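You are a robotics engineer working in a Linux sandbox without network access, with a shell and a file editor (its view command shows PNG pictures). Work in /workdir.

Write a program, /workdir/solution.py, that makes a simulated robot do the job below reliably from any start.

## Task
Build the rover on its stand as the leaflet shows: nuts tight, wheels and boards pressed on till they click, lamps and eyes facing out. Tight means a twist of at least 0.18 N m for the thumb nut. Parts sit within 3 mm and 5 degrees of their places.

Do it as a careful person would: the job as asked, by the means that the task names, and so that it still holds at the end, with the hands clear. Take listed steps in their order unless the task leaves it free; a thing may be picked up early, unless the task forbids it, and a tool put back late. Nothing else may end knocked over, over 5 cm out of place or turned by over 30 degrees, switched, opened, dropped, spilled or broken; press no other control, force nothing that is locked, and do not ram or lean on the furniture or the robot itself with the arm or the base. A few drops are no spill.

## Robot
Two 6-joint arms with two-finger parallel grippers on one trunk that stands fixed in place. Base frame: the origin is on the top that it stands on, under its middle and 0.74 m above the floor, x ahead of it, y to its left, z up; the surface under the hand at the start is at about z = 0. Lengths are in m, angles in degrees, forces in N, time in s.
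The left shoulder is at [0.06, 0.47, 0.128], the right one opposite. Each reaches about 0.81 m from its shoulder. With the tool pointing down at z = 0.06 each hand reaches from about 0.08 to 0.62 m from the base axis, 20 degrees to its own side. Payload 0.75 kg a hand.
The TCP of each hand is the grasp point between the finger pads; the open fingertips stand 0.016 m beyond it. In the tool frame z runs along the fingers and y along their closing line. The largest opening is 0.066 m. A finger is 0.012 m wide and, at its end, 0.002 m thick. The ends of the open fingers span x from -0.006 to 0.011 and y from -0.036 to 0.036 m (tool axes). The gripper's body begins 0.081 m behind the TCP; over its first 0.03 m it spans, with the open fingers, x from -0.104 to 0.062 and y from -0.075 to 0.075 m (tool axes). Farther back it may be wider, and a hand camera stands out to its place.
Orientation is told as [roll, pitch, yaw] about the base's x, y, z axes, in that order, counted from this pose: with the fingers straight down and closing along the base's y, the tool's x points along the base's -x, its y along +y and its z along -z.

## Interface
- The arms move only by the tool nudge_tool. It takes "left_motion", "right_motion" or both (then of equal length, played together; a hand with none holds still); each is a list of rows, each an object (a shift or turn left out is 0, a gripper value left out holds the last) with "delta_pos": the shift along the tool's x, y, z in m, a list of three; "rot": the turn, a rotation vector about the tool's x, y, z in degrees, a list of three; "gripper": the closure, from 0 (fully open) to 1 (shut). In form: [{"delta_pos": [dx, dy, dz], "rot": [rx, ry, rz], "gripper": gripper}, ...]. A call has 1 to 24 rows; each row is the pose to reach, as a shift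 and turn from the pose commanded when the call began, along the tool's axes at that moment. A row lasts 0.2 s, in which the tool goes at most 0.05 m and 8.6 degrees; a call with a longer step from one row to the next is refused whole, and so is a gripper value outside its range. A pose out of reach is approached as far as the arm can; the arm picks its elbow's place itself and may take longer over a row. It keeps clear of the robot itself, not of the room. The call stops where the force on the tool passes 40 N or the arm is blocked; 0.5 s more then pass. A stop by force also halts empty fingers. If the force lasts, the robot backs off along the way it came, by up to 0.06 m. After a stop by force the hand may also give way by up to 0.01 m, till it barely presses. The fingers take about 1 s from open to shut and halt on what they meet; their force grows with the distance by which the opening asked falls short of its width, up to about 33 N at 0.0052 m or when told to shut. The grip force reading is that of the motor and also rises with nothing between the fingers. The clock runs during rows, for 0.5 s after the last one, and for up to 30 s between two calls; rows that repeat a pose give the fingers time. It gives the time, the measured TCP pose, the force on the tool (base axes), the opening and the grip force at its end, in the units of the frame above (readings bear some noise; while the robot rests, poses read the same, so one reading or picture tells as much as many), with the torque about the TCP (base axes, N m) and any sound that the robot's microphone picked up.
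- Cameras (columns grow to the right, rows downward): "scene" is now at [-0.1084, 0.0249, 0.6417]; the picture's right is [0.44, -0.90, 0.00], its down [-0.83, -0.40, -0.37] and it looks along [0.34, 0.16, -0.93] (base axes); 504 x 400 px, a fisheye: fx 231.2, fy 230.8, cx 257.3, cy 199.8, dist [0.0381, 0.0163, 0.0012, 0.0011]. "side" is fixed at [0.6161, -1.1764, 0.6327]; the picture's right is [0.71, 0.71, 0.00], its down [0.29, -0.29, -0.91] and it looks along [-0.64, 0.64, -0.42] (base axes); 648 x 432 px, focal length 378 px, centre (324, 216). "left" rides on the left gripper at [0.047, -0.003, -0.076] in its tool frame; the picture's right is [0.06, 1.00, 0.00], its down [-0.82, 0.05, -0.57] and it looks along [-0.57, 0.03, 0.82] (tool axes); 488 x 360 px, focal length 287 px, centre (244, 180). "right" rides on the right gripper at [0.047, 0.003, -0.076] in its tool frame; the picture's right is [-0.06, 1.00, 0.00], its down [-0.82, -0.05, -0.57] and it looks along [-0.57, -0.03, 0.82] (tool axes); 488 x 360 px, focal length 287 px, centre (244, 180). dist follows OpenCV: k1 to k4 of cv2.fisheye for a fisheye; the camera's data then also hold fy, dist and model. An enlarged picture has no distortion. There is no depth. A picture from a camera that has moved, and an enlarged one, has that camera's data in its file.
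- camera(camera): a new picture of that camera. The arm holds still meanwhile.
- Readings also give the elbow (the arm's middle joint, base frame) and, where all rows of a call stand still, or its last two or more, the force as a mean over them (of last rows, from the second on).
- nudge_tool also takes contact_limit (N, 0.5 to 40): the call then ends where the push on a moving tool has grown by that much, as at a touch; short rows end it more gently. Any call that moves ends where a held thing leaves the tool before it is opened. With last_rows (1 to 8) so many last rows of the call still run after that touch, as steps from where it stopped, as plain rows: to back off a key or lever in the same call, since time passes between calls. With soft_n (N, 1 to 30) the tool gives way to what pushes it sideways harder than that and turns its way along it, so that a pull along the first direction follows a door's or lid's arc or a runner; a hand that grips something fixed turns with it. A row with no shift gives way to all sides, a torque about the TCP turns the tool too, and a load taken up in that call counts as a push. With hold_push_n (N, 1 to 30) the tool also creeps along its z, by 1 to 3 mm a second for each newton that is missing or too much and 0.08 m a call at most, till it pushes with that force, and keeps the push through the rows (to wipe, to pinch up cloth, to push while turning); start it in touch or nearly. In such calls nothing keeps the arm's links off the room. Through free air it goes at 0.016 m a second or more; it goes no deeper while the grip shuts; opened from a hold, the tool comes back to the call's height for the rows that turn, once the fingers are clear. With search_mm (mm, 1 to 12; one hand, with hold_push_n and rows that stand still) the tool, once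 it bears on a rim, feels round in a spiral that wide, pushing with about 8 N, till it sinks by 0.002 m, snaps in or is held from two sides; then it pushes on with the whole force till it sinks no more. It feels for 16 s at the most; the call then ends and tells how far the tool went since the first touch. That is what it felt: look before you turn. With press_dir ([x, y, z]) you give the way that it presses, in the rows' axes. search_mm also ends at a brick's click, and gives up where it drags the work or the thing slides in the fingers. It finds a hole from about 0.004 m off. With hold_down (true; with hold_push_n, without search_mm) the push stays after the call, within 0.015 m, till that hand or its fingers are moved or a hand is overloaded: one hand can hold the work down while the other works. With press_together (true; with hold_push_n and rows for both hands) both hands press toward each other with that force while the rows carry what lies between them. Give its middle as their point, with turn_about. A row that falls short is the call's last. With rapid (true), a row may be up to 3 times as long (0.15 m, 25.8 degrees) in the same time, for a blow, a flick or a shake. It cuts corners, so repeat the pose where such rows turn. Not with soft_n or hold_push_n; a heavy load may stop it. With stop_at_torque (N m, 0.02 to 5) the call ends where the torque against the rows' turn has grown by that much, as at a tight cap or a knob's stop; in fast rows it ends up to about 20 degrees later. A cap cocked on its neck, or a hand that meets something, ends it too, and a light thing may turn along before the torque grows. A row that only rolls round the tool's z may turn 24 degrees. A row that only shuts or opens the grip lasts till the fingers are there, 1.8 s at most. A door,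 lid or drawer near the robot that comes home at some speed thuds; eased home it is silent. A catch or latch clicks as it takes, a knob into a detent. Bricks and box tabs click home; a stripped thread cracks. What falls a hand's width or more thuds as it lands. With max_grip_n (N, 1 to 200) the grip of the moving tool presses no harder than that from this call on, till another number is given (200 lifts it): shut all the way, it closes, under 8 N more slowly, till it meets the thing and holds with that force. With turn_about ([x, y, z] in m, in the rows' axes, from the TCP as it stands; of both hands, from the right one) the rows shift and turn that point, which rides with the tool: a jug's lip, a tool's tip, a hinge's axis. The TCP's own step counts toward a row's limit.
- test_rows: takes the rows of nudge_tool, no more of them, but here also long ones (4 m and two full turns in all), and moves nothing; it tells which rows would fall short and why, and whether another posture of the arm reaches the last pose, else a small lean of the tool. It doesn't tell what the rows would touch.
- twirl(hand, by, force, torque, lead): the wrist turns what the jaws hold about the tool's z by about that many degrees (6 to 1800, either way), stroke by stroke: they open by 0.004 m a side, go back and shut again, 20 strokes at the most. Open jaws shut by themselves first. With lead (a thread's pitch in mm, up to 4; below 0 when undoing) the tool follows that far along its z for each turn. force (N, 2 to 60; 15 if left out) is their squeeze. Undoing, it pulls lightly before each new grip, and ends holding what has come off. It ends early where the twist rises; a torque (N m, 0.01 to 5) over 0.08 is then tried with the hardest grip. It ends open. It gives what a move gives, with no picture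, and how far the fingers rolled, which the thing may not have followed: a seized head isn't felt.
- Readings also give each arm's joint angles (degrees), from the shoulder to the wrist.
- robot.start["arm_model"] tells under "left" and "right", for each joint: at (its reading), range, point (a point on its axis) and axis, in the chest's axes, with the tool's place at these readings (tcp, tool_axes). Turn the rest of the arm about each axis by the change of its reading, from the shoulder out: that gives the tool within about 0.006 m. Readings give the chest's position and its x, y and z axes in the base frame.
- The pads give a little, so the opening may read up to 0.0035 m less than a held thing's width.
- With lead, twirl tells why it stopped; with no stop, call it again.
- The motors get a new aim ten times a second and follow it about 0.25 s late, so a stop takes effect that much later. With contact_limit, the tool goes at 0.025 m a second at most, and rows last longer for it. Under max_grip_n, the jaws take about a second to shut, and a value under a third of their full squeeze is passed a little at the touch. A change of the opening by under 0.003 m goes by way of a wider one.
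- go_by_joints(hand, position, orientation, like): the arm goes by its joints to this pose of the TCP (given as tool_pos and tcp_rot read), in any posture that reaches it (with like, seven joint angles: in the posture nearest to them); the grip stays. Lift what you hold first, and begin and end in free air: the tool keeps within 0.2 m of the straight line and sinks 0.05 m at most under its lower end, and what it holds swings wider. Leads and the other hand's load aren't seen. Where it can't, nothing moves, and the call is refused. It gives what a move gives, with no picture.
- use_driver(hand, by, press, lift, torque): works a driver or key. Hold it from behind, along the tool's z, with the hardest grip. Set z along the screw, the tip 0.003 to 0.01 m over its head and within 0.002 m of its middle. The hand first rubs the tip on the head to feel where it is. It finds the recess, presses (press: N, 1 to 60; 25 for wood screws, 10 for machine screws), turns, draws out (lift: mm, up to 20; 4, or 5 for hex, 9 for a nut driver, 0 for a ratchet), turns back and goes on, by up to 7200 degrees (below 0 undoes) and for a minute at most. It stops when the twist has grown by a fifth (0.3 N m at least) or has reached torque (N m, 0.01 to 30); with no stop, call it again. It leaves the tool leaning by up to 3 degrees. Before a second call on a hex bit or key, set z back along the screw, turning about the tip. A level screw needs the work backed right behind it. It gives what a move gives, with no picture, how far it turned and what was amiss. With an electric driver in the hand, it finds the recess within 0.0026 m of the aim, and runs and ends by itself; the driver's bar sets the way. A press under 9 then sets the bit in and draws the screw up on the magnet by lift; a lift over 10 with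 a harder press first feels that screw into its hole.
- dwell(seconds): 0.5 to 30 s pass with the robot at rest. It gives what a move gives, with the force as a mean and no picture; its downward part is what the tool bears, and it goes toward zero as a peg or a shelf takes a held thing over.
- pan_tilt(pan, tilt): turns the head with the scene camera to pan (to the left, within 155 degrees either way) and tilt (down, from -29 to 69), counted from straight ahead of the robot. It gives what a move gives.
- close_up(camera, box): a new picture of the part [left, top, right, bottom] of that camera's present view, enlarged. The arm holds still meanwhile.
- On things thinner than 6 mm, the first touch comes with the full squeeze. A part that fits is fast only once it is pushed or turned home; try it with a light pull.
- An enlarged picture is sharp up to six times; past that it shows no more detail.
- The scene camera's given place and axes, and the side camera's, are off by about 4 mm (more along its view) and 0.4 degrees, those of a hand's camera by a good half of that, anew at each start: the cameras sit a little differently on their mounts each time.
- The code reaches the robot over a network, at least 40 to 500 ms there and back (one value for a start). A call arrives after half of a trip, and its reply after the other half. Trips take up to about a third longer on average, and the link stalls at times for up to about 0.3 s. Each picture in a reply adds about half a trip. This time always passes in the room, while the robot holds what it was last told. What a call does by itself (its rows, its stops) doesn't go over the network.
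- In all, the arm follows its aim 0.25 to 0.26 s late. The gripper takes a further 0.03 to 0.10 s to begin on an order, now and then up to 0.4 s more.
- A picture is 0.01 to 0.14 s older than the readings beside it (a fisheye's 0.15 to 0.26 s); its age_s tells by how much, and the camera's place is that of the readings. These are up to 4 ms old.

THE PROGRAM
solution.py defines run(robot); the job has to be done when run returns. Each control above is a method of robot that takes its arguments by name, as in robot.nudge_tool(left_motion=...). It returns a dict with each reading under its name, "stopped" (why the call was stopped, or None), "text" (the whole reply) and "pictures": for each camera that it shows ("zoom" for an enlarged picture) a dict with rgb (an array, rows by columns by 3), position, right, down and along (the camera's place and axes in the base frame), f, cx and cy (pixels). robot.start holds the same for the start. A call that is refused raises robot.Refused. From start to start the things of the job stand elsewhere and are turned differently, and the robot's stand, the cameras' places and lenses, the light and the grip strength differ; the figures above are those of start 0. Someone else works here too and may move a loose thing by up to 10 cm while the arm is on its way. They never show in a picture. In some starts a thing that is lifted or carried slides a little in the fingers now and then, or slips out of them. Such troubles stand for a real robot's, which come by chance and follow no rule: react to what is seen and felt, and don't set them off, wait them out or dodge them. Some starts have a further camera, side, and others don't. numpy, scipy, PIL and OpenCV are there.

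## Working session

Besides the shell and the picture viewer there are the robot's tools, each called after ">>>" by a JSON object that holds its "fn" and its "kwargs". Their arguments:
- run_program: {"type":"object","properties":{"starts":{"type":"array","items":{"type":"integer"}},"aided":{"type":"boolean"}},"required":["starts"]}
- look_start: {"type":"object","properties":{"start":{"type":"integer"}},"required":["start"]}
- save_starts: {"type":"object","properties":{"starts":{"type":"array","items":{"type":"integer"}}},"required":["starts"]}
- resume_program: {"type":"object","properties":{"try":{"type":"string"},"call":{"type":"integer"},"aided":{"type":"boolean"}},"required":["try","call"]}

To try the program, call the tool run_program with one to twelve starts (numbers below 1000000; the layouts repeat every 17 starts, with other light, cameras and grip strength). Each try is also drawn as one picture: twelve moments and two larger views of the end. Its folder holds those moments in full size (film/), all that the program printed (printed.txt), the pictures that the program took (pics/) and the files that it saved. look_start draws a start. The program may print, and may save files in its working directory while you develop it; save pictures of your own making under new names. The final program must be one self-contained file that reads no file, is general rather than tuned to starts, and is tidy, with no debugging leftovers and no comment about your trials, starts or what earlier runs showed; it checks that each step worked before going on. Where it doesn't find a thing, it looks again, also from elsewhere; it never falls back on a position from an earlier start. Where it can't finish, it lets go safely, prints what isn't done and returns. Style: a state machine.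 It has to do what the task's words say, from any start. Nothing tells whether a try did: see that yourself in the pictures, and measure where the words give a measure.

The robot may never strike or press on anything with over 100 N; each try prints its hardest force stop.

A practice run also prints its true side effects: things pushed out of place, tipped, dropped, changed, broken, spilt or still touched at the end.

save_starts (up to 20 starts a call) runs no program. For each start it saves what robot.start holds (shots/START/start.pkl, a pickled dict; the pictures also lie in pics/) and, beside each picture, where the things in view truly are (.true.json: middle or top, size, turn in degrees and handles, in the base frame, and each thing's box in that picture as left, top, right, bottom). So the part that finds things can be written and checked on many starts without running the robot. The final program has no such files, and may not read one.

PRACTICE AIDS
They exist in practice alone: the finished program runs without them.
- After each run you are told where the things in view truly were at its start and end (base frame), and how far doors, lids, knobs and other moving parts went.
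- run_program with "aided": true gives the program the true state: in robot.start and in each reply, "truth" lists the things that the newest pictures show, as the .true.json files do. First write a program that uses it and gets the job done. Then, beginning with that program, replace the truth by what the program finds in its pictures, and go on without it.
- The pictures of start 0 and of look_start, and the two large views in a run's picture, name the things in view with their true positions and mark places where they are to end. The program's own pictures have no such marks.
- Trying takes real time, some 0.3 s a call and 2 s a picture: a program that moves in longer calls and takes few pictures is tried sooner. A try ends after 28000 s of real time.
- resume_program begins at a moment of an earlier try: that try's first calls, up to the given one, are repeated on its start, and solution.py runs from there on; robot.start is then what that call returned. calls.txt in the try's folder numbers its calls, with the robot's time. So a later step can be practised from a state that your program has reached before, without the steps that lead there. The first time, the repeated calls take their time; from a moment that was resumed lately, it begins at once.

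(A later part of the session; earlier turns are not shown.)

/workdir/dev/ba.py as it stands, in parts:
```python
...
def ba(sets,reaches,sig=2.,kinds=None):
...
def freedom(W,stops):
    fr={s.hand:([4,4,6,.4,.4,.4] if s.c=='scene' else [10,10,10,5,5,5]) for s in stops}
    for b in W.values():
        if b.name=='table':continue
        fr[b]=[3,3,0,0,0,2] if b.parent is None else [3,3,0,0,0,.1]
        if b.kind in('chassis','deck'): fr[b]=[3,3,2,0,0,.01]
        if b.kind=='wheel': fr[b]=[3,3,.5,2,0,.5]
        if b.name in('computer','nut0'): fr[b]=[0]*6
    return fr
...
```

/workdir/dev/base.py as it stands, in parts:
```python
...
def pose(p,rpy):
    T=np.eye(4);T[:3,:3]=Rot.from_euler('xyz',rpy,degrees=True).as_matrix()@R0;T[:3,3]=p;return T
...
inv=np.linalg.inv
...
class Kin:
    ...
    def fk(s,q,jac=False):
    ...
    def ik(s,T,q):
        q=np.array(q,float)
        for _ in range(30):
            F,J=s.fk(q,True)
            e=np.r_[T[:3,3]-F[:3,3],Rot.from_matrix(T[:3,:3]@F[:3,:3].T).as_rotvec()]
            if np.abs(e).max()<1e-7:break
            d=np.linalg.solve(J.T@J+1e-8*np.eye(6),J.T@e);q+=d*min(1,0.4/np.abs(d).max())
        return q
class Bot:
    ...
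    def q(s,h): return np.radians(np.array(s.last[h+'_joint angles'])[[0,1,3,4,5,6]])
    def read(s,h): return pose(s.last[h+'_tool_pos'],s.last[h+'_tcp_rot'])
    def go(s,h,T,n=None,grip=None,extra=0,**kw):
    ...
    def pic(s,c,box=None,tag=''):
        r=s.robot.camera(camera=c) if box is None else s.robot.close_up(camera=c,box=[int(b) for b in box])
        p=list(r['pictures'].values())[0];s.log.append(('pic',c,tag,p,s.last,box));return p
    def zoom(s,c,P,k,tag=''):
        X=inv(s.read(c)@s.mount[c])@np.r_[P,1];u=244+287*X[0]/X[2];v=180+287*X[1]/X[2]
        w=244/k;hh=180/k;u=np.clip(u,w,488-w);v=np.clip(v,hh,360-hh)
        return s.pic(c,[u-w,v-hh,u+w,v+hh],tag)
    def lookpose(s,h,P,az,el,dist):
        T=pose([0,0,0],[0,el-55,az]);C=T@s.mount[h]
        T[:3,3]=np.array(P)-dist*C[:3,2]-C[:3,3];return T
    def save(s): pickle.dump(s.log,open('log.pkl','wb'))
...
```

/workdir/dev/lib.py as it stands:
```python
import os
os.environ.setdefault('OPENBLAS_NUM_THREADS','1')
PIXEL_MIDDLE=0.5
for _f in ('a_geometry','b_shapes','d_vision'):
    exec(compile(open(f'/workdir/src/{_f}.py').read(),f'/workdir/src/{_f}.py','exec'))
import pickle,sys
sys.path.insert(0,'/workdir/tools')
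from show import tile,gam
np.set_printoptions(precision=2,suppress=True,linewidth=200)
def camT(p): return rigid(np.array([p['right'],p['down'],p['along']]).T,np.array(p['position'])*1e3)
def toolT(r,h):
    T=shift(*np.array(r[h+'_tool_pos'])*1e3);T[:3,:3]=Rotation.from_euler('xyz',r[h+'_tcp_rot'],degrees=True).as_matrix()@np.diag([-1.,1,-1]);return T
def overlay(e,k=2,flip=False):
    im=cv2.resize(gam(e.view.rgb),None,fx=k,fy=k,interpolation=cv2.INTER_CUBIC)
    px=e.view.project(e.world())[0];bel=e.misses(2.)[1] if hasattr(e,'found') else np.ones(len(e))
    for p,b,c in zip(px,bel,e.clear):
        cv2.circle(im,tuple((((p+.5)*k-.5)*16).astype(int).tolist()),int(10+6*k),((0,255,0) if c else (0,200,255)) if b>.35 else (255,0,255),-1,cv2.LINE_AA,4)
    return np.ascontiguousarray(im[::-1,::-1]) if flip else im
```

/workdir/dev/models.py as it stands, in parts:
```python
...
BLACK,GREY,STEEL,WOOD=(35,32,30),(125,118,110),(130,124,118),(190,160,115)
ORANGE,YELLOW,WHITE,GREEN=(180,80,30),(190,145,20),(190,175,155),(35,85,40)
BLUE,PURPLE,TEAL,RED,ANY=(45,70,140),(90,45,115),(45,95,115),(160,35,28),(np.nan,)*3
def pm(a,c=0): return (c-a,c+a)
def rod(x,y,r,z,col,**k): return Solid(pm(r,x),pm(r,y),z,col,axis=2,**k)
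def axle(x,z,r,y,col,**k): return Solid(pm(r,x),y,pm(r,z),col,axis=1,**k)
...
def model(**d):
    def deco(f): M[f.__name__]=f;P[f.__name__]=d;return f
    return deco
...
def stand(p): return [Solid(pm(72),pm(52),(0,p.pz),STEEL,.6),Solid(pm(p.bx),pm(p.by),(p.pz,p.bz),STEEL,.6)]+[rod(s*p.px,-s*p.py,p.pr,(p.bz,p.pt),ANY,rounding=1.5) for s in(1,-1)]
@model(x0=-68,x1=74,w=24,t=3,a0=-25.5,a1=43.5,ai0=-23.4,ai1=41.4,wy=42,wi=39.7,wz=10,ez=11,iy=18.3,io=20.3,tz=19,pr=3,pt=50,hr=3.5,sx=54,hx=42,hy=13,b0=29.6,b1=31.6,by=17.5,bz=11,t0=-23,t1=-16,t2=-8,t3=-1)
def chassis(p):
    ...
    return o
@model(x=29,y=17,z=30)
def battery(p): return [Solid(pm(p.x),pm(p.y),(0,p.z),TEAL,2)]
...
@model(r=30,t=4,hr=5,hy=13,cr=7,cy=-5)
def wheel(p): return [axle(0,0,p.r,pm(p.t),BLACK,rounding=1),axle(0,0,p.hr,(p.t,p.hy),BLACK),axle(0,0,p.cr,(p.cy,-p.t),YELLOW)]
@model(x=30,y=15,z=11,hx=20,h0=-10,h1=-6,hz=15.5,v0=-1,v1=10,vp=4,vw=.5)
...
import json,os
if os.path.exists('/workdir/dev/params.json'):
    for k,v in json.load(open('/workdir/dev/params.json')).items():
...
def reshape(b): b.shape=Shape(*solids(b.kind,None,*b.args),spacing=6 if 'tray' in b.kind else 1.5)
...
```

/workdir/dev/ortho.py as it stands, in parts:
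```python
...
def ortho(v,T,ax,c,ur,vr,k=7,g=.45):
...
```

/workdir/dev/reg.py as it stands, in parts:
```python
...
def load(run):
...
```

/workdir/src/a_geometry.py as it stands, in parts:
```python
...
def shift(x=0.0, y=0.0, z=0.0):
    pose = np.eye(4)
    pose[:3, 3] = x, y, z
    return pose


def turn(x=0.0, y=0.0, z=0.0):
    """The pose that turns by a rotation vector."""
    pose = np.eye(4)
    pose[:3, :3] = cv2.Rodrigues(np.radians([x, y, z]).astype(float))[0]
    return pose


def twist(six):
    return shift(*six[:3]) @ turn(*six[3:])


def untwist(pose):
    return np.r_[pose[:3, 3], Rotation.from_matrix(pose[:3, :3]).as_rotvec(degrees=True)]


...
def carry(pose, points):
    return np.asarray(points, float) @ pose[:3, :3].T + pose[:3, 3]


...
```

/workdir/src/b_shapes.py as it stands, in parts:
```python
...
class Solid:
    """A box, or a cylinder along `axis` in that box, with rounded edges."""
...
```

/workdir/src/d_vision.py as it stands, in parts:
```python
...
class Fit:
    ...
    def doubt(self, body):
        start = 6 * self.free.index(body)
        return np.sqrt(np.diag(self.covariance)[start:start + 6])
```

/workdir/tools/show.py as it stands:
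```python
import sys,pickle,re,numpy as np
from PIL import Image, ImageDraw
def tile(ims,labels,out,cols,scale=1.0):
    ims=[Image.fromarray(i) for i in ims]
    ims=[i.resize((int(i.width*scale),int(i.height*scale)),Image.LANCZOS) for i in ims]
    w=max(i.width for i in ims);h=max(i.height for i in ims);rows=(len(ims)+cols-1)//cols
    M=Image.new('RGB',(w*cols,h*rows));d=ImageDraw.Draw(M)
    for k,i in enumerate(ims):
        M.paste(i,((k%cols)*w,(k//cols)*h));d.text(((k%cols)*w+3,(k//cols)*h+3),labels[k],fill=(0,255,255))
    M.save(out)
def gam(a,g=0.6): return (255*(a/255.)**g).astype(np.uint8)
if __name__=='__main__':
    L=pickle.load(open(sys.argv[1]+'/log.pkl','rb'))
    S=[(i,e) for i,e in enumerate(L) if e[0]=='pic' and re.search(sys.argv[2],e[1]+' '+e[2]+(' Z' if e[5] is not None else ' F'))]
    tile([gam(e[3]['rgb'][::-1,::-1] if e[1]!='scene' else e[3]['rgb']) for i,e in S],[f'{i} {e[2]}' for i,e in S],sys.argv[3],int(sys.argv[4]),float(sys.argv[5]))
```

View /workdir/tmp/a.png

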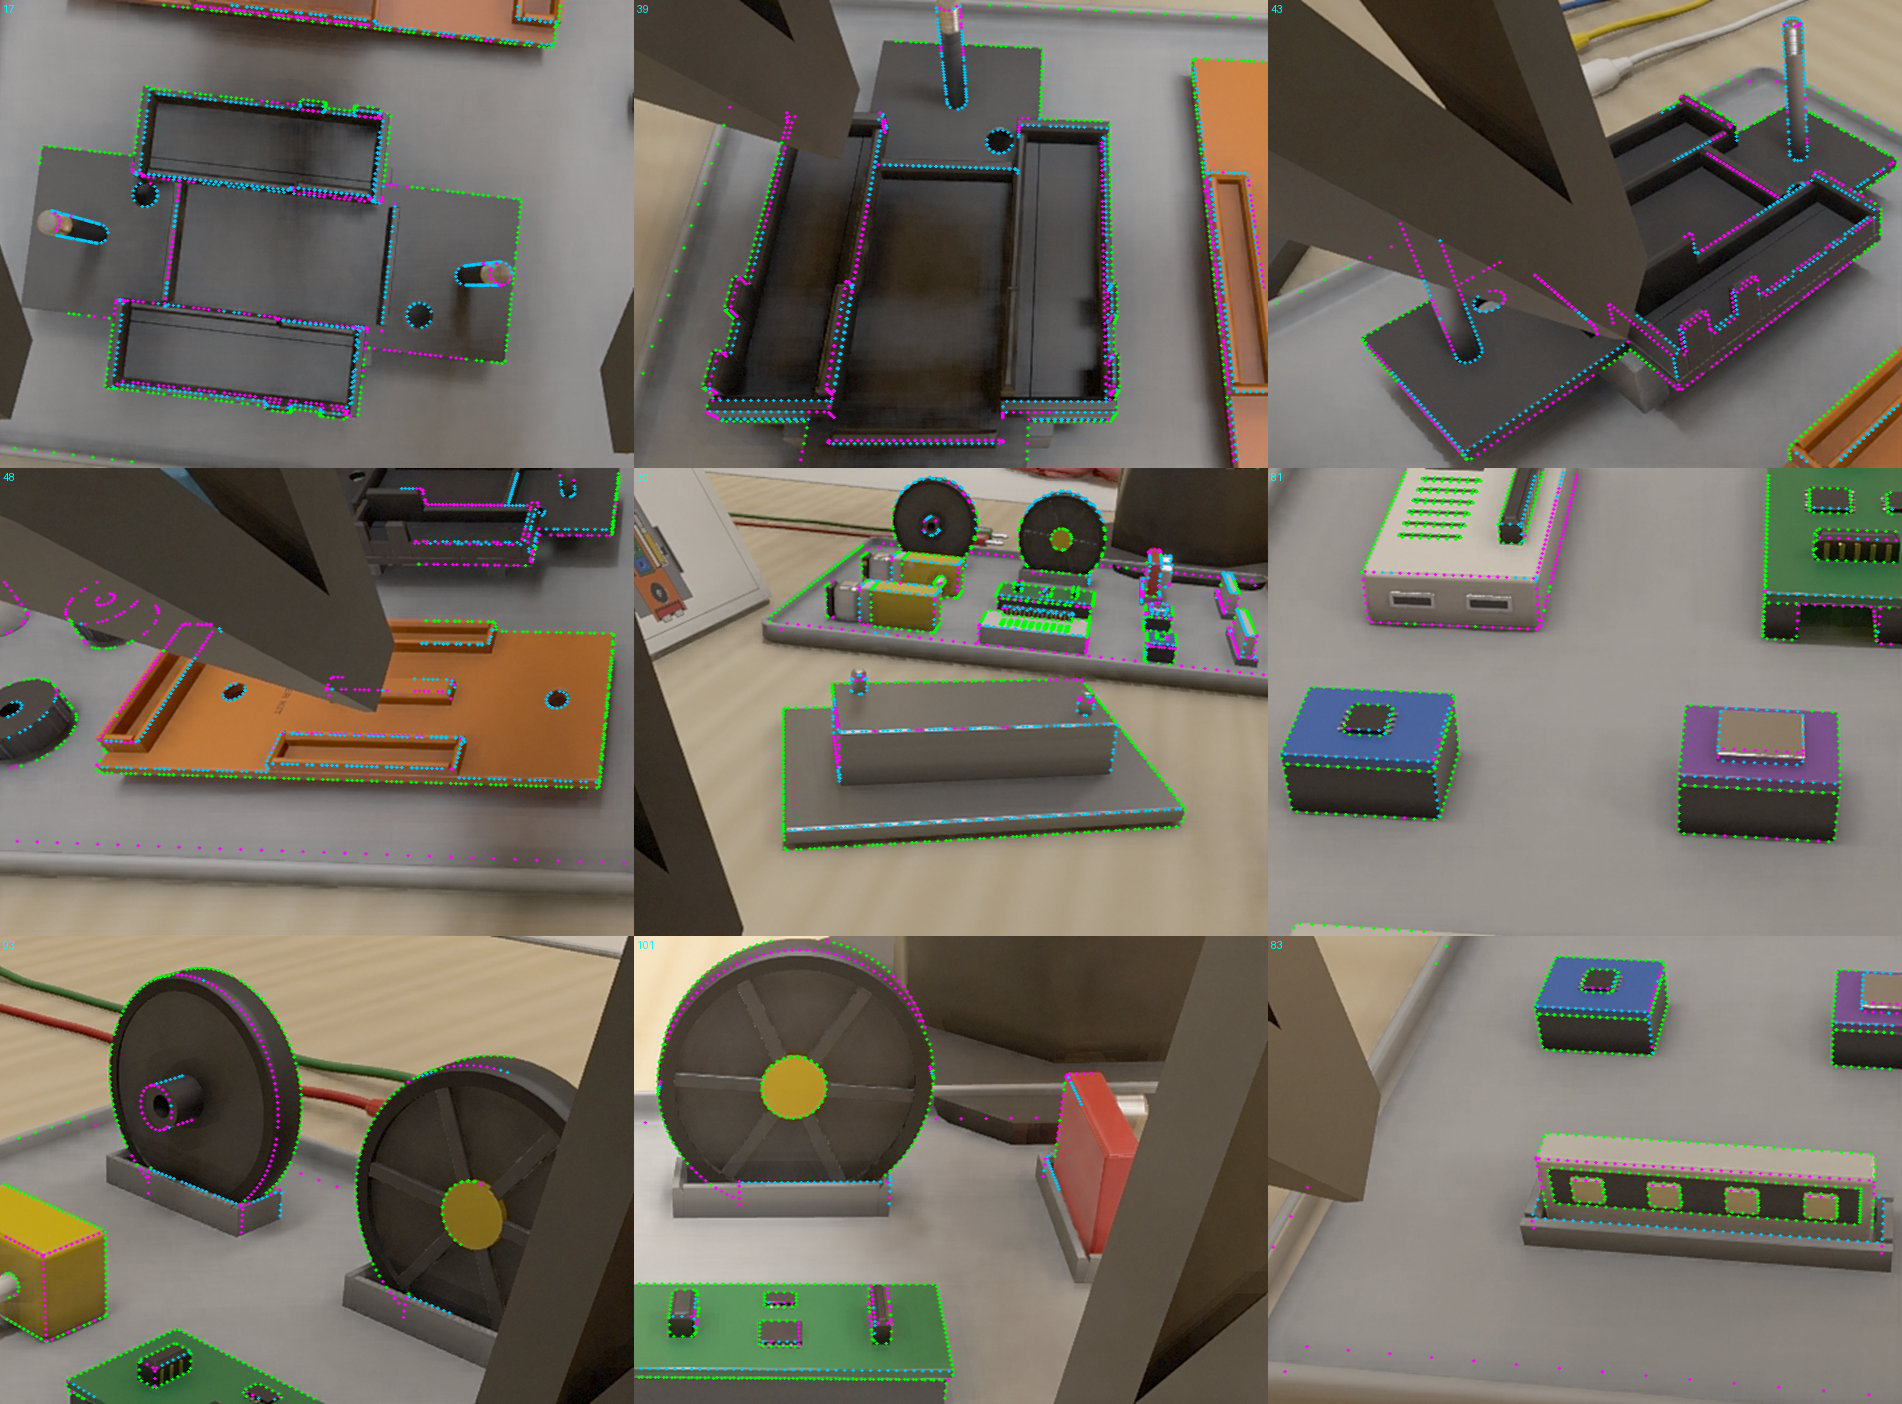

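```bash
cd /workdir/dev; python3 - <<'E'
import re,json
s=open('models.py').read()
a=s.index('@model(x0=-68');b=s.index('@model(x=29,y=17')
s=s[:a]+'''@model(x0=-68,x1=74,w=24,t=3,a0=-26.8,a1=44.6,ai0=-24.8,ai1=42.6,wy=43,wi=41.8,wz=10.3,ez=12.3,iy=18.4,jy=20,tz=18.1,pr=2.8,pt=51,hr=3.6,sx=54,hx=42,hy=13,b0=31.4,by=17.5,bz=8.2,t0=-23.2,t1=-16.1,t2=-8,t3=-.9)
def chassis(p):
    o=[Solid((p.x0,p.x1),pm(p.w),(0,p.t),BLACK,.3),Solid((p.a0,p.a1),pm(p.wy),(0,p.t),BLACK,.3)]
    for s in(1,-1):
        O,I,A=(s*p.wi,s*p.wy),pm(.05,s*p.iy),(s*p.iy,s*p.wy)
        o+=[Solid(x,y,(p.t,z),BLACK,weight=.5) for x,y,z in(((p.ai0,p.ai1),O,p.wz),((p.ai0,p.ai1),I,p.wz),((p.a0,p.ai0),A,p.ez),((p.ai1,p.a1),A,p.ez),(pm(.05,s*p.b0),pm(p.by),p.bz))]
        o+=[Solid(x,y,(p.wz,p.tz),BLACK,weight=.5) for x,y in(((p.t0,p.t1),O),((p.t2,p.t3),O),((p.t0,p.t3),I))]
        o+=[rod(s*p.sx,0,p.pr,(p.t,p.pt),ANY,rounding=1.5),rod(s*p.hx,-s*p.hy,p.hr,(p.t-.05,p.t+.02),ANY,weight=.5)]
    return o
@model(x0=-83,x1=70,y=30,t=3,hx=54,hr=3.5,rx=20,ry=4,rz=8,sx=28.3,s0=19,s1=30,sz=7.8,f0=-82.3,f1=-69.8,fy=24.8,fz=9)
def deck(p):
    o=[Solid((p.x0,p.x1),pm(p.y),(0,p.t),ORANGE,.3),Solid(pm(p.rx),pm(p.ry),(p.t,p.rz),ORANGE,.8,.3)]
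    o+=[Solid(pm(.05,x),pm(p.fy),(p.t,p.fz),ORANGE,weight=.4) for x in(p.f0,p.f1)]
    for s in(1,-1):
        o+=[Solid(x,y,(p.t,z),ORANGE,weight=.4) for x,y,z in((pm(p.sx),pm(.05,s*p.s0),p.sz),(pm(p.sx),pm(.05,s*p.s1),p.sz),(pm(.05,p.sx),(s*p.s0,s*p.s1),p.sz),(pm(.05,-p.sx),(s*p.s0,s*p.s1),p.sz),((p.f0,p.f1),pm(.05,s*p.fy),p.fz))]
        o+=[rod(s*p.hx,0,p.hr,(p.t-.05,p.t+.02),ANY,weight=.5)]
    return o
'''+s[b:]
s=s.replace("axle(0,0,p.hr,(p.t,p.hy),BLACK),","axle(0,0,p.hr,(p.t,p.hy),BLACK),axle(0,0,2.8,(p.hy-.05,p.hy+.02),ANY,weight=.5),")
open('models.py','w').write(s)
P=json.load(open('params.json'));del P['chassis'],P['deck'];P['wheel']['hy']=13;P['wholder']['x']=22;P['stand'].update(pt=39,by=24)
json.dump(P,open('params.json','w'))
s=open('ba.py').read()
s=re.sub(r"KNOWN=.*","KNOWN={'motor':{'sx':-21},'chassis':{'t':3,'sx':54,'hx':42},'deck':{'t':3,'hx':54},'blue':{'z0':9},'purple':{'z0':9},'stand':{'px':42},'wholder':{'x':22},'wheel':{'hy':13.2}}",s)
s=s.replace("if b.name in('computer','nut0')","if b.name in('computer','nut0','nut1','spacer0','spacer1','bar0','bar1','blue','purple','board')")
open('ba.py','w').write(s)
E
python3 ba.py | cut -c1-420| grep -v 'H \[' | tail -38 | egrep -v '^(nut[01]|spacer[01]|bar[01]|blue \[|purple \[|board \[|computer \[)'
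cat > kin.py <<'E'
from ba import *
from scipy.optimize import least_squares
from base import Kin
def frames(K,q):
    T,J=K.fk(q,True);T=T.copy();T[:3,3]*=1e3;J=J.copy();J[:3]*=1e3*np.pi/180;return T,J
def torques(K,q):
    M=np.eye(4);A=[];Pp=[]
    for j in range(6):
        A.append(M[:3,:3]@K.ax[j]);Pp.append(carry(M,K.pt[j]));M=M@shift(*K.pt[j])@turn(*K.ax[j]*np.degrees(q[j]-K.at[j]))@shift(*-K.pt[j])
    T=M@K.T0;ms=[(1,.8,(Pp[1]*.3+Pp[2]*.7)),(2,.32,(Pp[2]+Pp[3])/2),(3,.41,(Pp[3]+Pp[4])/2),(4,.12,(Pp[4]+Pp[5])/2),(5,.65,carry(T,[.01,0,-.09]))]
    return np.array([sum(np.cross(c-Pp[j],[0,0,-9.81*m])@A[j] for k,m,c in ms if k>=j) for j in range(6)])
if __name__=='__main__':
  sets=pickle.load(open('/workdir/tmp/sets.pkl','rb'))
  for run,(W,stops,_) in zip(('004_start10','004_start5'),sets):
    W2,all_,st=load(run)
    for h in('left','right'):
        K=Kin(st['arm_model'][h],np.array(st['chest position']));S=[s for s in stops if s.c==h][:8]
        Q=[np.radians(np.array(s.read[h+'_joint angles'])[[0,1,3,4,5,6]]) for s in S];G=[torques(K,q) for q in Q]
        def res(x):
            r=[untwist(inv(s.T0@inv(frames(K,q)[0])@frames(K,q+np.radians(x[:6]+x[6:12]*g))[0]@twist(x[12:]))@s.hand.local)*[1,1,1,5,5,5] for s,q,g in zip(S,Q,G)]
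            return np.r_[np.concatenate(r),x[:6]/3,x[6:12]/[1,.5,.5,3,3,3],x[12:]/[2,2,3,.3,.3,.3]]
        o=least_squares(res,np.zeros(18));print(run,h,'off',o.x[:6],'sag',o.x[6:12],'mount',o.x[12:],'rms',o.fun[:-18].reshape(-1,6).std(0)/[1,1,1,5,5,5])
  B=[b for b in W.values() if b.name!='table'];C=twist([3,-1,4,-1,-3,-3.5]);E=[]
  for s in [s for s in all_ if s.tag=='fric']:
    s.hand.local=s.T0@C;f=Fit(s.views,B,list(W.values())+s.occ,{s.hand:[5,5,5,2,2,2]},(12,6,4,3),slide=10);C=inv(s.T0)@s.hand.local;E.append(untwist(C))
  print(np.array(E).T,f.doubt(s.hand))
E
python3 kin.py
```

```text
4 [    0.84 56534.65]
stand pz=7.49 bx=51.86 by=23.81 bz=29.75 px=42.00 py=12.97 pr=3.01 pt=38.48
chassis x0=-67.90 x1=74.02 w=24.12 t=3.00 a0=-26.75 a1=44.37 ai0=-24.63 ai1=42.24 wy=42.95 wi=42.90 wz=10.26 ez=12.27 iy=18.22 jy=20.00 tz=18.20 pr=2.84 pt=50.91 hr=3.64 sx=54.00 hx=42.00 hy=13.00 b0=31.39 by=16.89 bz=8.04 t0=-23.07 t1=-16.08 t2=-7.94 t3=-0.72
deck x0=-82.85 x1=69.92 y=29.87 t=3.00 hx=54.00 hr=3.50 rx=20.17 ry=2.67 rz=8.95 sx=28.25 s0=18.93 s1=29.92 sz=7.58 f0=-82.60 f1=-69.10 fy=24.62 fz=9.71
battery x=28.60 y=16.75 z=29.71
spacer r=7.93 z=33.78 h=3.33
nut r=12.98 z=13.28 h=3.18
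motor x0=-31.84 x1=5.04 y=9.12 z=21.89 sx=-21.00 sz=11.22 sr=2.56 sy=21.11 c1=11.75 cy=8.23 cz=10.86 m1=27.08 my=8.00 mz=10.00 e1=31.63 ey=6.89 ez=9.24
wheel r=29.75 t=4.63 hr=5.59 hy=13.20 cr=7.02 cy=-4.81
computer x=29.78 y=14.74 z=11.04 hx=20.03 h0=-11.19 h1=-6.86 hz=15.26 v0=0.02 v1=10.91 vp=4.00 vw=0.62
board x=29.97 y=14.98 z0=7.84 z=9.79 rx=28.85 ry=14.79 a=9.35 b=-3.93 fx=-18.09 fw=1.65 fy=7.02 bx=17.90 bw=2.43 by=5.02 hz=14.71 cx=0.40 cy=3.95 cw=3.54 dx=-0.00 dy=-8.04 dw=3.02 dv=1.91
blue x=7.97 y=10.90 z0=9.00 z=10.99 bx=7.83 by=10.84 c=2.91
purple x=8.06 y=10.95 z0=9.00 z=10.86 bx=7.83 by=10.86 cx=4.70 cy=5.81 cz=13.26
bar x=2.95 y=25.74 z=16.98 sy=23.91 s0=6.87 s1=15.06 lp=12.00 lw=2.44 lz=10.86
finder x=3.93 y=21.84 z=26.82 ey=11.96 ez=17.68 er=7.42 ex=-10.93
wholder x=22.00 y=7.04 z=7.96
bholder x=4.22 y=27.55 z=4.79
fholder x=5.57 y=23.23 z=6.11
trayr x0=-152.48 x1=142.20 y0=-165.22 y1=40.40 z=12.06
trayl x0=-198.14 x1=96.23 y0=-157.32 y1=67.08 z=12.15
chassis [-3.01 -0.2  21.49 -0.   -0.   -0.  ] [-2.99 -0.06 21.44 -0.   -0.    0.  ]
deck [   4.9  -103.02   13.66    0.     -0.     -0.  ] [   4.88 -102.99   13.82   -0.     -0.     -0.  ]
battery [-142.82   16.82    4.     -0.      0.      0.06] [-142.88   16.96    4.     -0.     -0.      0.08]
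motorR [87.95 -3.57  4.   -0.    0.   -0.04] [87.97 -3.58  4.   -0.   -0.   -0.04]
motorL [ 87.97 -77.5    4.    -0.     0.    -0.03] [ 87.91 -77.51   4.     0.    -0.    -0.02]
wheelR [  87.11 -145.2    33.89    0.56   -0.     -0.16] [  87.09 -145.29   33.88    0.57   -0.     -0.12]
wheelL [  -2.77 -136.24   33.88   -0.     -0.78  179.86] [  -2.72 -136.4    33.72   -0.     -1.27  179.89]
finder [ -66.96 -123.92    4.      0.      0.      0.03] [ -66.91 -123.89    4.      0.     -0.      0.03]
004_start10 left off [ 0.58 -0.61  1.29  3.34 -1.89  2.84] sag [-0.    0.01 -0.19  2.62 -1.54  0.16] mount [ 1.08  5.27 -2.44  0.76  0.89 -0.03] rms [1.99 5.3  2.52 0.37 0.54 0.35]
004_start10 right off [ 2.27  1.52  0.9  -4.21 -2.31 -3.75] sag [ 0.   -0.14 -0.11 -1.56 -1.84  0.4 ] mount [-1.1   2.5  -4.2   0.28 -0.16 -0.04] rms [1.81 7.6  2.27 0.39 0.62 2.51]
004_start5 left off [-1.47 -1.07  1.05  4.43  0.6  -3.36] sag [ 0.    0.06 -0.27  0.16  0.47  0.03] mount [ 0.58  0.69 -4.19  0.14 -0.25  0.03] rms [1.17 0.88 0.65 0.12 0.14 0.09]
004_start5 right off [ 1.39  0.98  1.23 -2.37 -0.6  -0.74] sag [-0.   -0.07 -0.43 -0.39  0.31 -0.03] mount [ 1.96  0.77  1.09  0.24 -0.43 -0.01] rms [0.94 1.27 0.61 0.32 0.17 0.09]
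[[ 2.77  2.81  2.66  2.69  3.06  2.99  3.26  2.57  2.69  2.43  2.56  2.56  2.48  2.55  2.69  2.57  2.74  2.02  2.59  2.96  2.8 ]
 [ 2.67  2.32  2.4   2.46  2.68  2.86  2.84  2.48  2.35  2.33  2.31  2.34  2.6   2.75  2.57  2.5   2.5   4.31  2.55  2.57  2.51]
 [ 6.63  6.93  6.75  6.87  6.68  6.96  6.78  6.36  6.54  6.59  6.23  6.17  6.35  6.46  6.56  6.51  6.61  6.68  6.61  6.62  6.85]
 [ 0.6   0.51  0.55  0.64  0.7   0.65  0.61  0.66  0.61  0.63  0.68  0.68  0.71  0.74  0.71  0.7   0.64  1.7   0.7   0.66  0.71]
 [-3.26 -3.25 -3.29 -3.25 -3.32 -3.35 -3.3  -3.12 -3.23 -3.2  -3.17 -3.17 -3.2  -3.27 -3.17 -3.2  -3.26 -2.97 -3.19 -3.29 -3.2 ]
 [-2.53 -2.46 -2.47 -2.44 -2.42 -2.38 -2.38 -2.49 -2.49 -2.47 -2.56 -2.56 -2.55 -2.5  -2.6  -2.59 -2.59 -2.22 -2.56 -2.4  -2.49]] [0.31 0.21 0.21 0.12 0.19 0.11]
```

```bash
cd /workdir
cat > solution.py <<'E'
import sys; sys.path.insert(0,'/workdir/dev')
from base import *
def run(robot):
    b=Bot(robot);h='right';K=b.kin[h];out=[]
    S=np.array([t['centre'] for t in robot.start['truth'] if t['name']=='build stand'][0])
    b.go('right',pose([.18,-.2,.2],[0,0,0]));b.go('left',pose([.25,.25,.22],[0,0,0]))
    b.go('right',pose([.17,-.05,.14],[0,0,0]))
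    b.go('left',b.lookpose('left',[.17,-.05,.18],-90,18,.3))
    for g in (0,.25,.5,.75,1):
        b.go(h,b.cmd[h],grip=g);print(g,b.last['right_gripper_width'],b.last['right_finger_force'],b.last['clock']);b.pic(h,None,f'grip {g}')
    for yaw,g in ((0,1),(90,1),(90,0),(45,0),(0,0)):
        b.go('right',pose([.17,-.05,.14],[0,0,yaw]),grip=g,n=6);b.pic('left',None,f'obs {yaw}');b.zoom('left',[.17,-.05,.15],2.5,f'obs {yaw}')
    q0=K.ik(b.cmd[h],b.q(h))
    def play(qs,tag,qd):
        rows=[]
        for q in qs:
            D=inv(b.cmd[h])@K.fk(q);rows.append({'delta_pos':list(D[:3,3]),'rot':list(Rot.from_matrix(D[:3,:3]).as_rotvec(degrees=True))})
        b.last=robot.nudge_tool(right_motion=rows);b.cmd[h]=K.fk(qs[-1])
        out.append((tag,qd,qs,b.read(h),K.ik(b.read(h),q0),b.last))
    rad=np.radians;T0=K.fk(q0)
    def up(z): T=T0.copy();T[2,3]+=z/1000;return K.ik(T,q0)
    for i in range(8): play([q0],'still',q0)
    for i in range(8): play([up(25),up(25),up(12),q0],'updown',q0)
    for i in range(8): play([up(25),up(25)]+[up(z) for z in np.linspace(8,0,9)],'updownslow',q0)
    for j in (0,3,4):
        for a in np.arange(.2,1.6,.1): qd=q0+rad(a)*np.eye(6)[j];play([qd],f'ramp{j}',qd)
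    pickle.dump((K,q0,out),open('fr.pkl','wb'))
    b.go('left',b.lookpose('left',S+[0,0,.02],-90,25,.28))
    b.go('right',pose(S+[0,0,.05],[0,0,0]),grip=1,n=6)
    def call(tag,rows,**k):
        t=b.last['clock'];r=b.last=robot.nudge_tool(right_motion=rows,**k)
        print(tag,round(r['clock']-t,1),r['right_tool_pos'],r['right_tcp_rot'],r['right_ft_force'],[l for l in r['text'].split('\n') if l.split(':')[0] not in robot.start and 'allow' not in l and 'mean' not in l and 'so far' not in l])
    Z={'delta_pos':[0,0,0]}
    call('contact',[{'delta_pos':[0,0,.01*i]} for i in range(1,6)],contact_limit=5);b.zoom('left',S+[0,0,.02],3,'touch')
    call('still',[Z]);call('push10',[Z]*8,hold_push_n=10);call('still',[Z]);call('push25',[Z]*8,hold_push_n=25);call('still',[Z])
    call('search',[Z]*3,hold_push_n=10,search_mm=3);call('still',[Z])
    for i in range(4): call('down4',[{'delta_pos':[0,0,.004]}])
    for i in range(6): call('up6',[{'delta_pos':[0,0,-.006]}])
    b.save()
E
```

```text
(no output)
```

>>> {"fn": "run_program", "kwargs": {"starts": [5], "aided": true}}

```text
start 5: the program ran to its end; ended at 139 s after 116 calls; force stops 0; side effects: none; picture: runs/007_start5/film.png
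truly, at the start (base frame, m): build stand middle [0.199, 0.023, 0.02], turned -101.0 degrees; rover chassis middle [0.168, 0.283, 0.04], turned -91.0 degrees; battery pack middle [0.025, 0.304, 0.019], turned -91.0 degrees; rover deck middle [0.164, 0.18, 0.019], turned -91.0 degrees; range finder middle [0.078, -0.324, 0.018], turned -89.0 degrees; drive motor middle [0.235, -0.268, 0.015], turned 1.0 degrees; deck spacer middle [-0.001, 0.226, 0.021], turned -91.0 degrees; light bar middle [0.028, -0.225, 0.013], turned -179.0 degrees; drive motor middle [0.234, -0.206, 0.015], turned 1.0 degrees; deck spacer middle [-0.002, 0.174, 0.021], turned -91.0 degrees; light bar middle [0.03, -0.315, 0.013], turned -179.0 degrees; drive wheel middle [0.146, -0.339, 0.034], turned 1.0 degrees; drive wheel middle [0.236, -0.338, 0.034], turned 1.0 degrees; thumb nut middle [0.047, 0.225, 0.011], turned -91.0 degrees; thumb nut middle [0.046, 0.173, 0.011], turned -91.0 degrees; computer module middle [0.145, -0.198, 0.012], turned -89.0 degrees
truly, at the end (base frame, m): build stand middle [0.199, 0.023, 0.02], turned -101.0 degrees; rover chassis middle [0.168, 0.283, 0.04], turned -91.0 degrees; battery pack middle [0.025, 0.304, 0.019], turned -91.0 degrees; rover deck middle [0.164, 0.18, 0.019], turned -91.0 degrees; range finder middle [0.078, -0.324, 0.018], turned -89.0 degrees; drive motor middle [0.235, -0.268, 0.015], turned 1.0 degrees; deck spacer middle [-0.001, 0.226, 0.021], turned -91.0 degrees; light bar middle [0.028, -0.225, 0.013], turned -179.0 degrees; drive motor middle [0.234, -0.206, 0.015], turned 1.0 degrees; deck spacer middle [-0.002, 0.174, 0.021], turned -91.0 degrees; light bar middle [0.03, -0.315, 0.013], turned -179.0 degrees; drive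 wheel middle [0.146, -0.339, 0.034], turned 1.0 degrees; drive wheel middle [0.236, -0.338, 0.034], turned 1.0 degrees; thumb nut middle [0.047, 0.225, 0.011], turned -91.0 degrees; thumb nut middle [0.046, 0.173, 0.011], turned -91.0 degrees; computer module middle [0.145, -0.198, 0.012], turned -89.0 degrees
0 0.066 0.2 8.8
0.25 0.0501 0.0 10.0
0.5 0.0327 0.1 11.2
0.75 0.0171 0.1 12.3
1 0.0 20.6 13.5
contact 1.9 [0.2001, 0.0239, 0.0516] [-0.5, -0.4, 0.3] [2.5, 6.4, 1.5] ["stopped in row 4 (right hand): the force on the tool changed by as much as was asked; the commanded pose now lies on the row's line, as far along as the tool got"]
still 1.0 [0.1997, 0.0219, 0.0518] [-1.0, -0.3, 0.0] [-2.7, -5.5, -1.0] []
push10 2.2 [0.2001, 0.024, 0.0515] [-0.1, -0.5, 0.5] [0.3, 1.7, 11.4] []
still 0.8 [0.2001, 0.024, 0.0515] [-0.1, -0.5, 0.5] [0.4, 2.7, 11.3] []
push25 2.2 [0.201, 0.0271, 0.0516] [1.3, -0.9, 0.6] [-1.2, -2.9, 28.5] []
still 0.9 [0.201, 0.0271, 0.0516] [1.3, -0.9, 0.6] [-1.5, -4.1, 28.3] []
search 16.8 [0.2009, 0.0257, 0.0512] [1.0, -0.7, -0.4] [2.4, 12.5, 9.3] ['the right tool went since the first touch: [-0.0001, -0.0012, 0.0]']
still 0.8 [0.2009, 0.0255, 0.0512] [1.0, -0.6, -0.4] [2.4, 12.0, 9.1] []
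down4 0.9 [0.2008, 0.0254, 0.0512] [1.5, -0.8, 0.1] [0.6, 10.8, 11.2] []
down4 0.8 [0.2008, 0.0254, 0.0512] [1.5, -0.8, 0.2] [1.3, 7.9, 16.7] []
down4 0.8 [0.2007, 0.0255, 0.0511] [1.6, -0.8, 0.4] [-0.6, 4.2, 19.4] []
down4 0.8 [0.2007, 0.0255, 0.0511] [1.7, -0.9, 0.7] [-1.1, 0.6, 26.7] []
up6 0.8 [0.2007, 0.0255, 0.0511] [1.7, -0.9, 0.6] [-0.4, 1.8, 17.9] []
up6 0.9 [0.201, 0.0251, 0.0513] [1.6, -0.8, 0.4] [-2.0, -1.6, 9.3] []
up6 0.8 [0.2006, 0.0224, 0.0515] [0.7, -0.6, 0.3] [-1.5, -2.5, 3.4] []
up6 0.8 [0.2027, 0.018, 0.0516] [-0.4, -0.2, 0.0] [-2.6, -8.7, -0.3] []
up6 0.8 [0.2027, 0.0162, 0.0528] [-1.0, -0.1, 0.0] [-2.9, -6.6, -2.5] []
up6 0.8 [0.2025, 0.0153, 0.0551] [-1.4, 0.0, 0.0] [-0.9, -3.9, -2.3] []
```

```bash
cd /workdir; head -7 runs/007_start5/printed.txt; cat > tmp/t.py <<'E'
import sys; sys.path.insert(0,'/workdir/dev')
from base import *
np.set_printoptions(precision=2,suppress=True,linewidth=200)
K,q0,out=pickle.load(open('runs/007_start5/fr.pkl','rb'))
for tag in dict.fromkeys(o[0] for o in out):
    S=[o for o in out if o[0]==tag];print(tag)
    print((np.array([(o[3]-K.fk(q0))[:3,3] for o in S]).T*1e3).round(1))
    if 'ramp' in tag: print(np.degrees([o[4]-q0 for o in S]).T[{'0':[0,3,5],'3':[0,3],'4':[1,2,4]}[tag[-1]]])
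E
python3 tmp/t.py; python3 tools/show.py runs/007_start5 '.' tmp/a.png 4 1
```

```text
0 0.066 0.2 8.8
0.25 0.0501 0.0 10.0
0.5 0.0327 0.1 11.2
0.75 0.0171 0.1 12.3
1 0.0 20.6 13.5
contact 1.9 [0.2001, 0.0239, 0.0516] [-0.5, -0.4, 0.3] [2.5, 6.4, 1.5] ["stopped in row 4 (right hand): the force on the tool changed by as much as was asked; the commanded pose now lies on the row's line, as far along as the tool got"]
still 1.0 [0.1997, 0.0219, 0.0518] [-1.0, -0.3, 0.0] [-2.7, -5.5, -1.0] []
still
[[ 1.6  1.6  1.5  1.5  1.5  1.4  1.4  1.4]
 [-0.5 -0.6 -0.7 -0.7 -0.8 -0.8 -0.9 -0.9]
 [-2.1 -2.2 -2.3 -2.4 -2.4 -2.5 -2.5 -2.5]]
updown
[[ 1.4  1.3  0.6  0.6  0.6  0.8  0.8  1.2]
 [-0.6 -1.2 -0.3 -1.1  0.3 -0.3 -0.1 -0.4]
 [-1.1 -2.  -0.3 -2.   0.1 -1.3 -0.6 -0.7]]
updownslow
[[ 1.5  1.4  1.5  1.3  1.5  1.5  1.3  1.3]
 [ 0.7 -0.4  0.1 -0.6  0.1  0.   0.6  0.5]
 [ 1.3 -0.7 -0.3 -0.7 -0.   0.2  1.   1. ]]
ramp0
[[ 1.5  1.3  0.1 -0.6 -2.2 -3.5 -3.5 -4.8 -4.8 -5.3 -6.2 -6.6 -8.  -8.3]
 [ 0.2  0.2  0.5  0.5  1.   1.4  1.3  1.5  1.5  1.5  1.7  1.8  2.   2. ]
 [ 0.3  0.1 -0.3 -0.3 -0.3 -0.4 -0.5 -0.6 -0.7 -0.8 -0.7 -0.8 -0.9 -1. ]]
[[-0.03 -0.    0.16  0.25  0.48  0.66  0.66  0.83  0.83  0.9   1.02  1.08  1.27  1.31]
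 [-0.35 -0.35 -0.35 -0.35 -0.37 -0.37 -0.37 -0.37 -0.37 -0.37 -0.37 -0.4  -0.4  -0.4 ]
 [-0.06 -0.03  0.13  0.12  0.06  0.14  0.13  0.21  0.21  0.17  0.19  0.16  0.25  0.19]]
ramp3
[[ 0.6  0.5  0.5  0.5 -1.  -0.9 -0.9 -0.9 -0.9 -0.9 -2.4 -2.4 -2.3 -2.3]
 [-0.3 -0.3 -0.3 -0.3 -0.1  0.   0.   0.1  0.1  0.1  0.3  0.3  0.3  0.3]
 [-2.2 -2.2 -2.2 -2.2 -2.4 -2.3 -2.3 -2.2 -2.2 -2.2 -2.3 -2.2 -2.2 -2.1]]
[[ 0.09  0.11  0.11  0.06  0.08  0.07  0.07  0.07  0.03  0.03  0.05  0.05  0.04  0.04]
 [-0.4  -0.4  -0.4  -0.3   0.1   0.1   0.1   0.1   0.19  0.2   0.59  0.59  0.59  0.59]]
ramp4
[[ 1.1  1.3  1.2  1.2  1.2  1.2  1.2  0.8  0.6  0.6  0.6  0.4  0.2  0.3]
 [-1.  -1.  -1.2 -1.2 -1.2 -1.4 -1.5 -2.1 -3.3 -3.3 -3.4 -4.  -4.6 -4.6]
 [-2.  -2.  -2.  -2.  -2.1 -2.1 -2.2 -2.  -2.  -2.  -2.  -2.1 -2.1 -2. ]]
[[ 0.36  0.36  0.38  0.38  0.38  0.41  0.4   0.32  0.37  0.37  0.35  0.38  0.39  0.39]
 [-0.15 -0.13 -0.17 -0.17 -0.15 -0.19 -0.15 -0.08 -0.14 -0.14 -0.11 -0.14 -0.14 -0.17]
 [ 0.41  0.38  0.49  0.49  0.47  0.58  0.55  0.65  1.08  1.08  1.07  1.28  1.47  1.49]]
```

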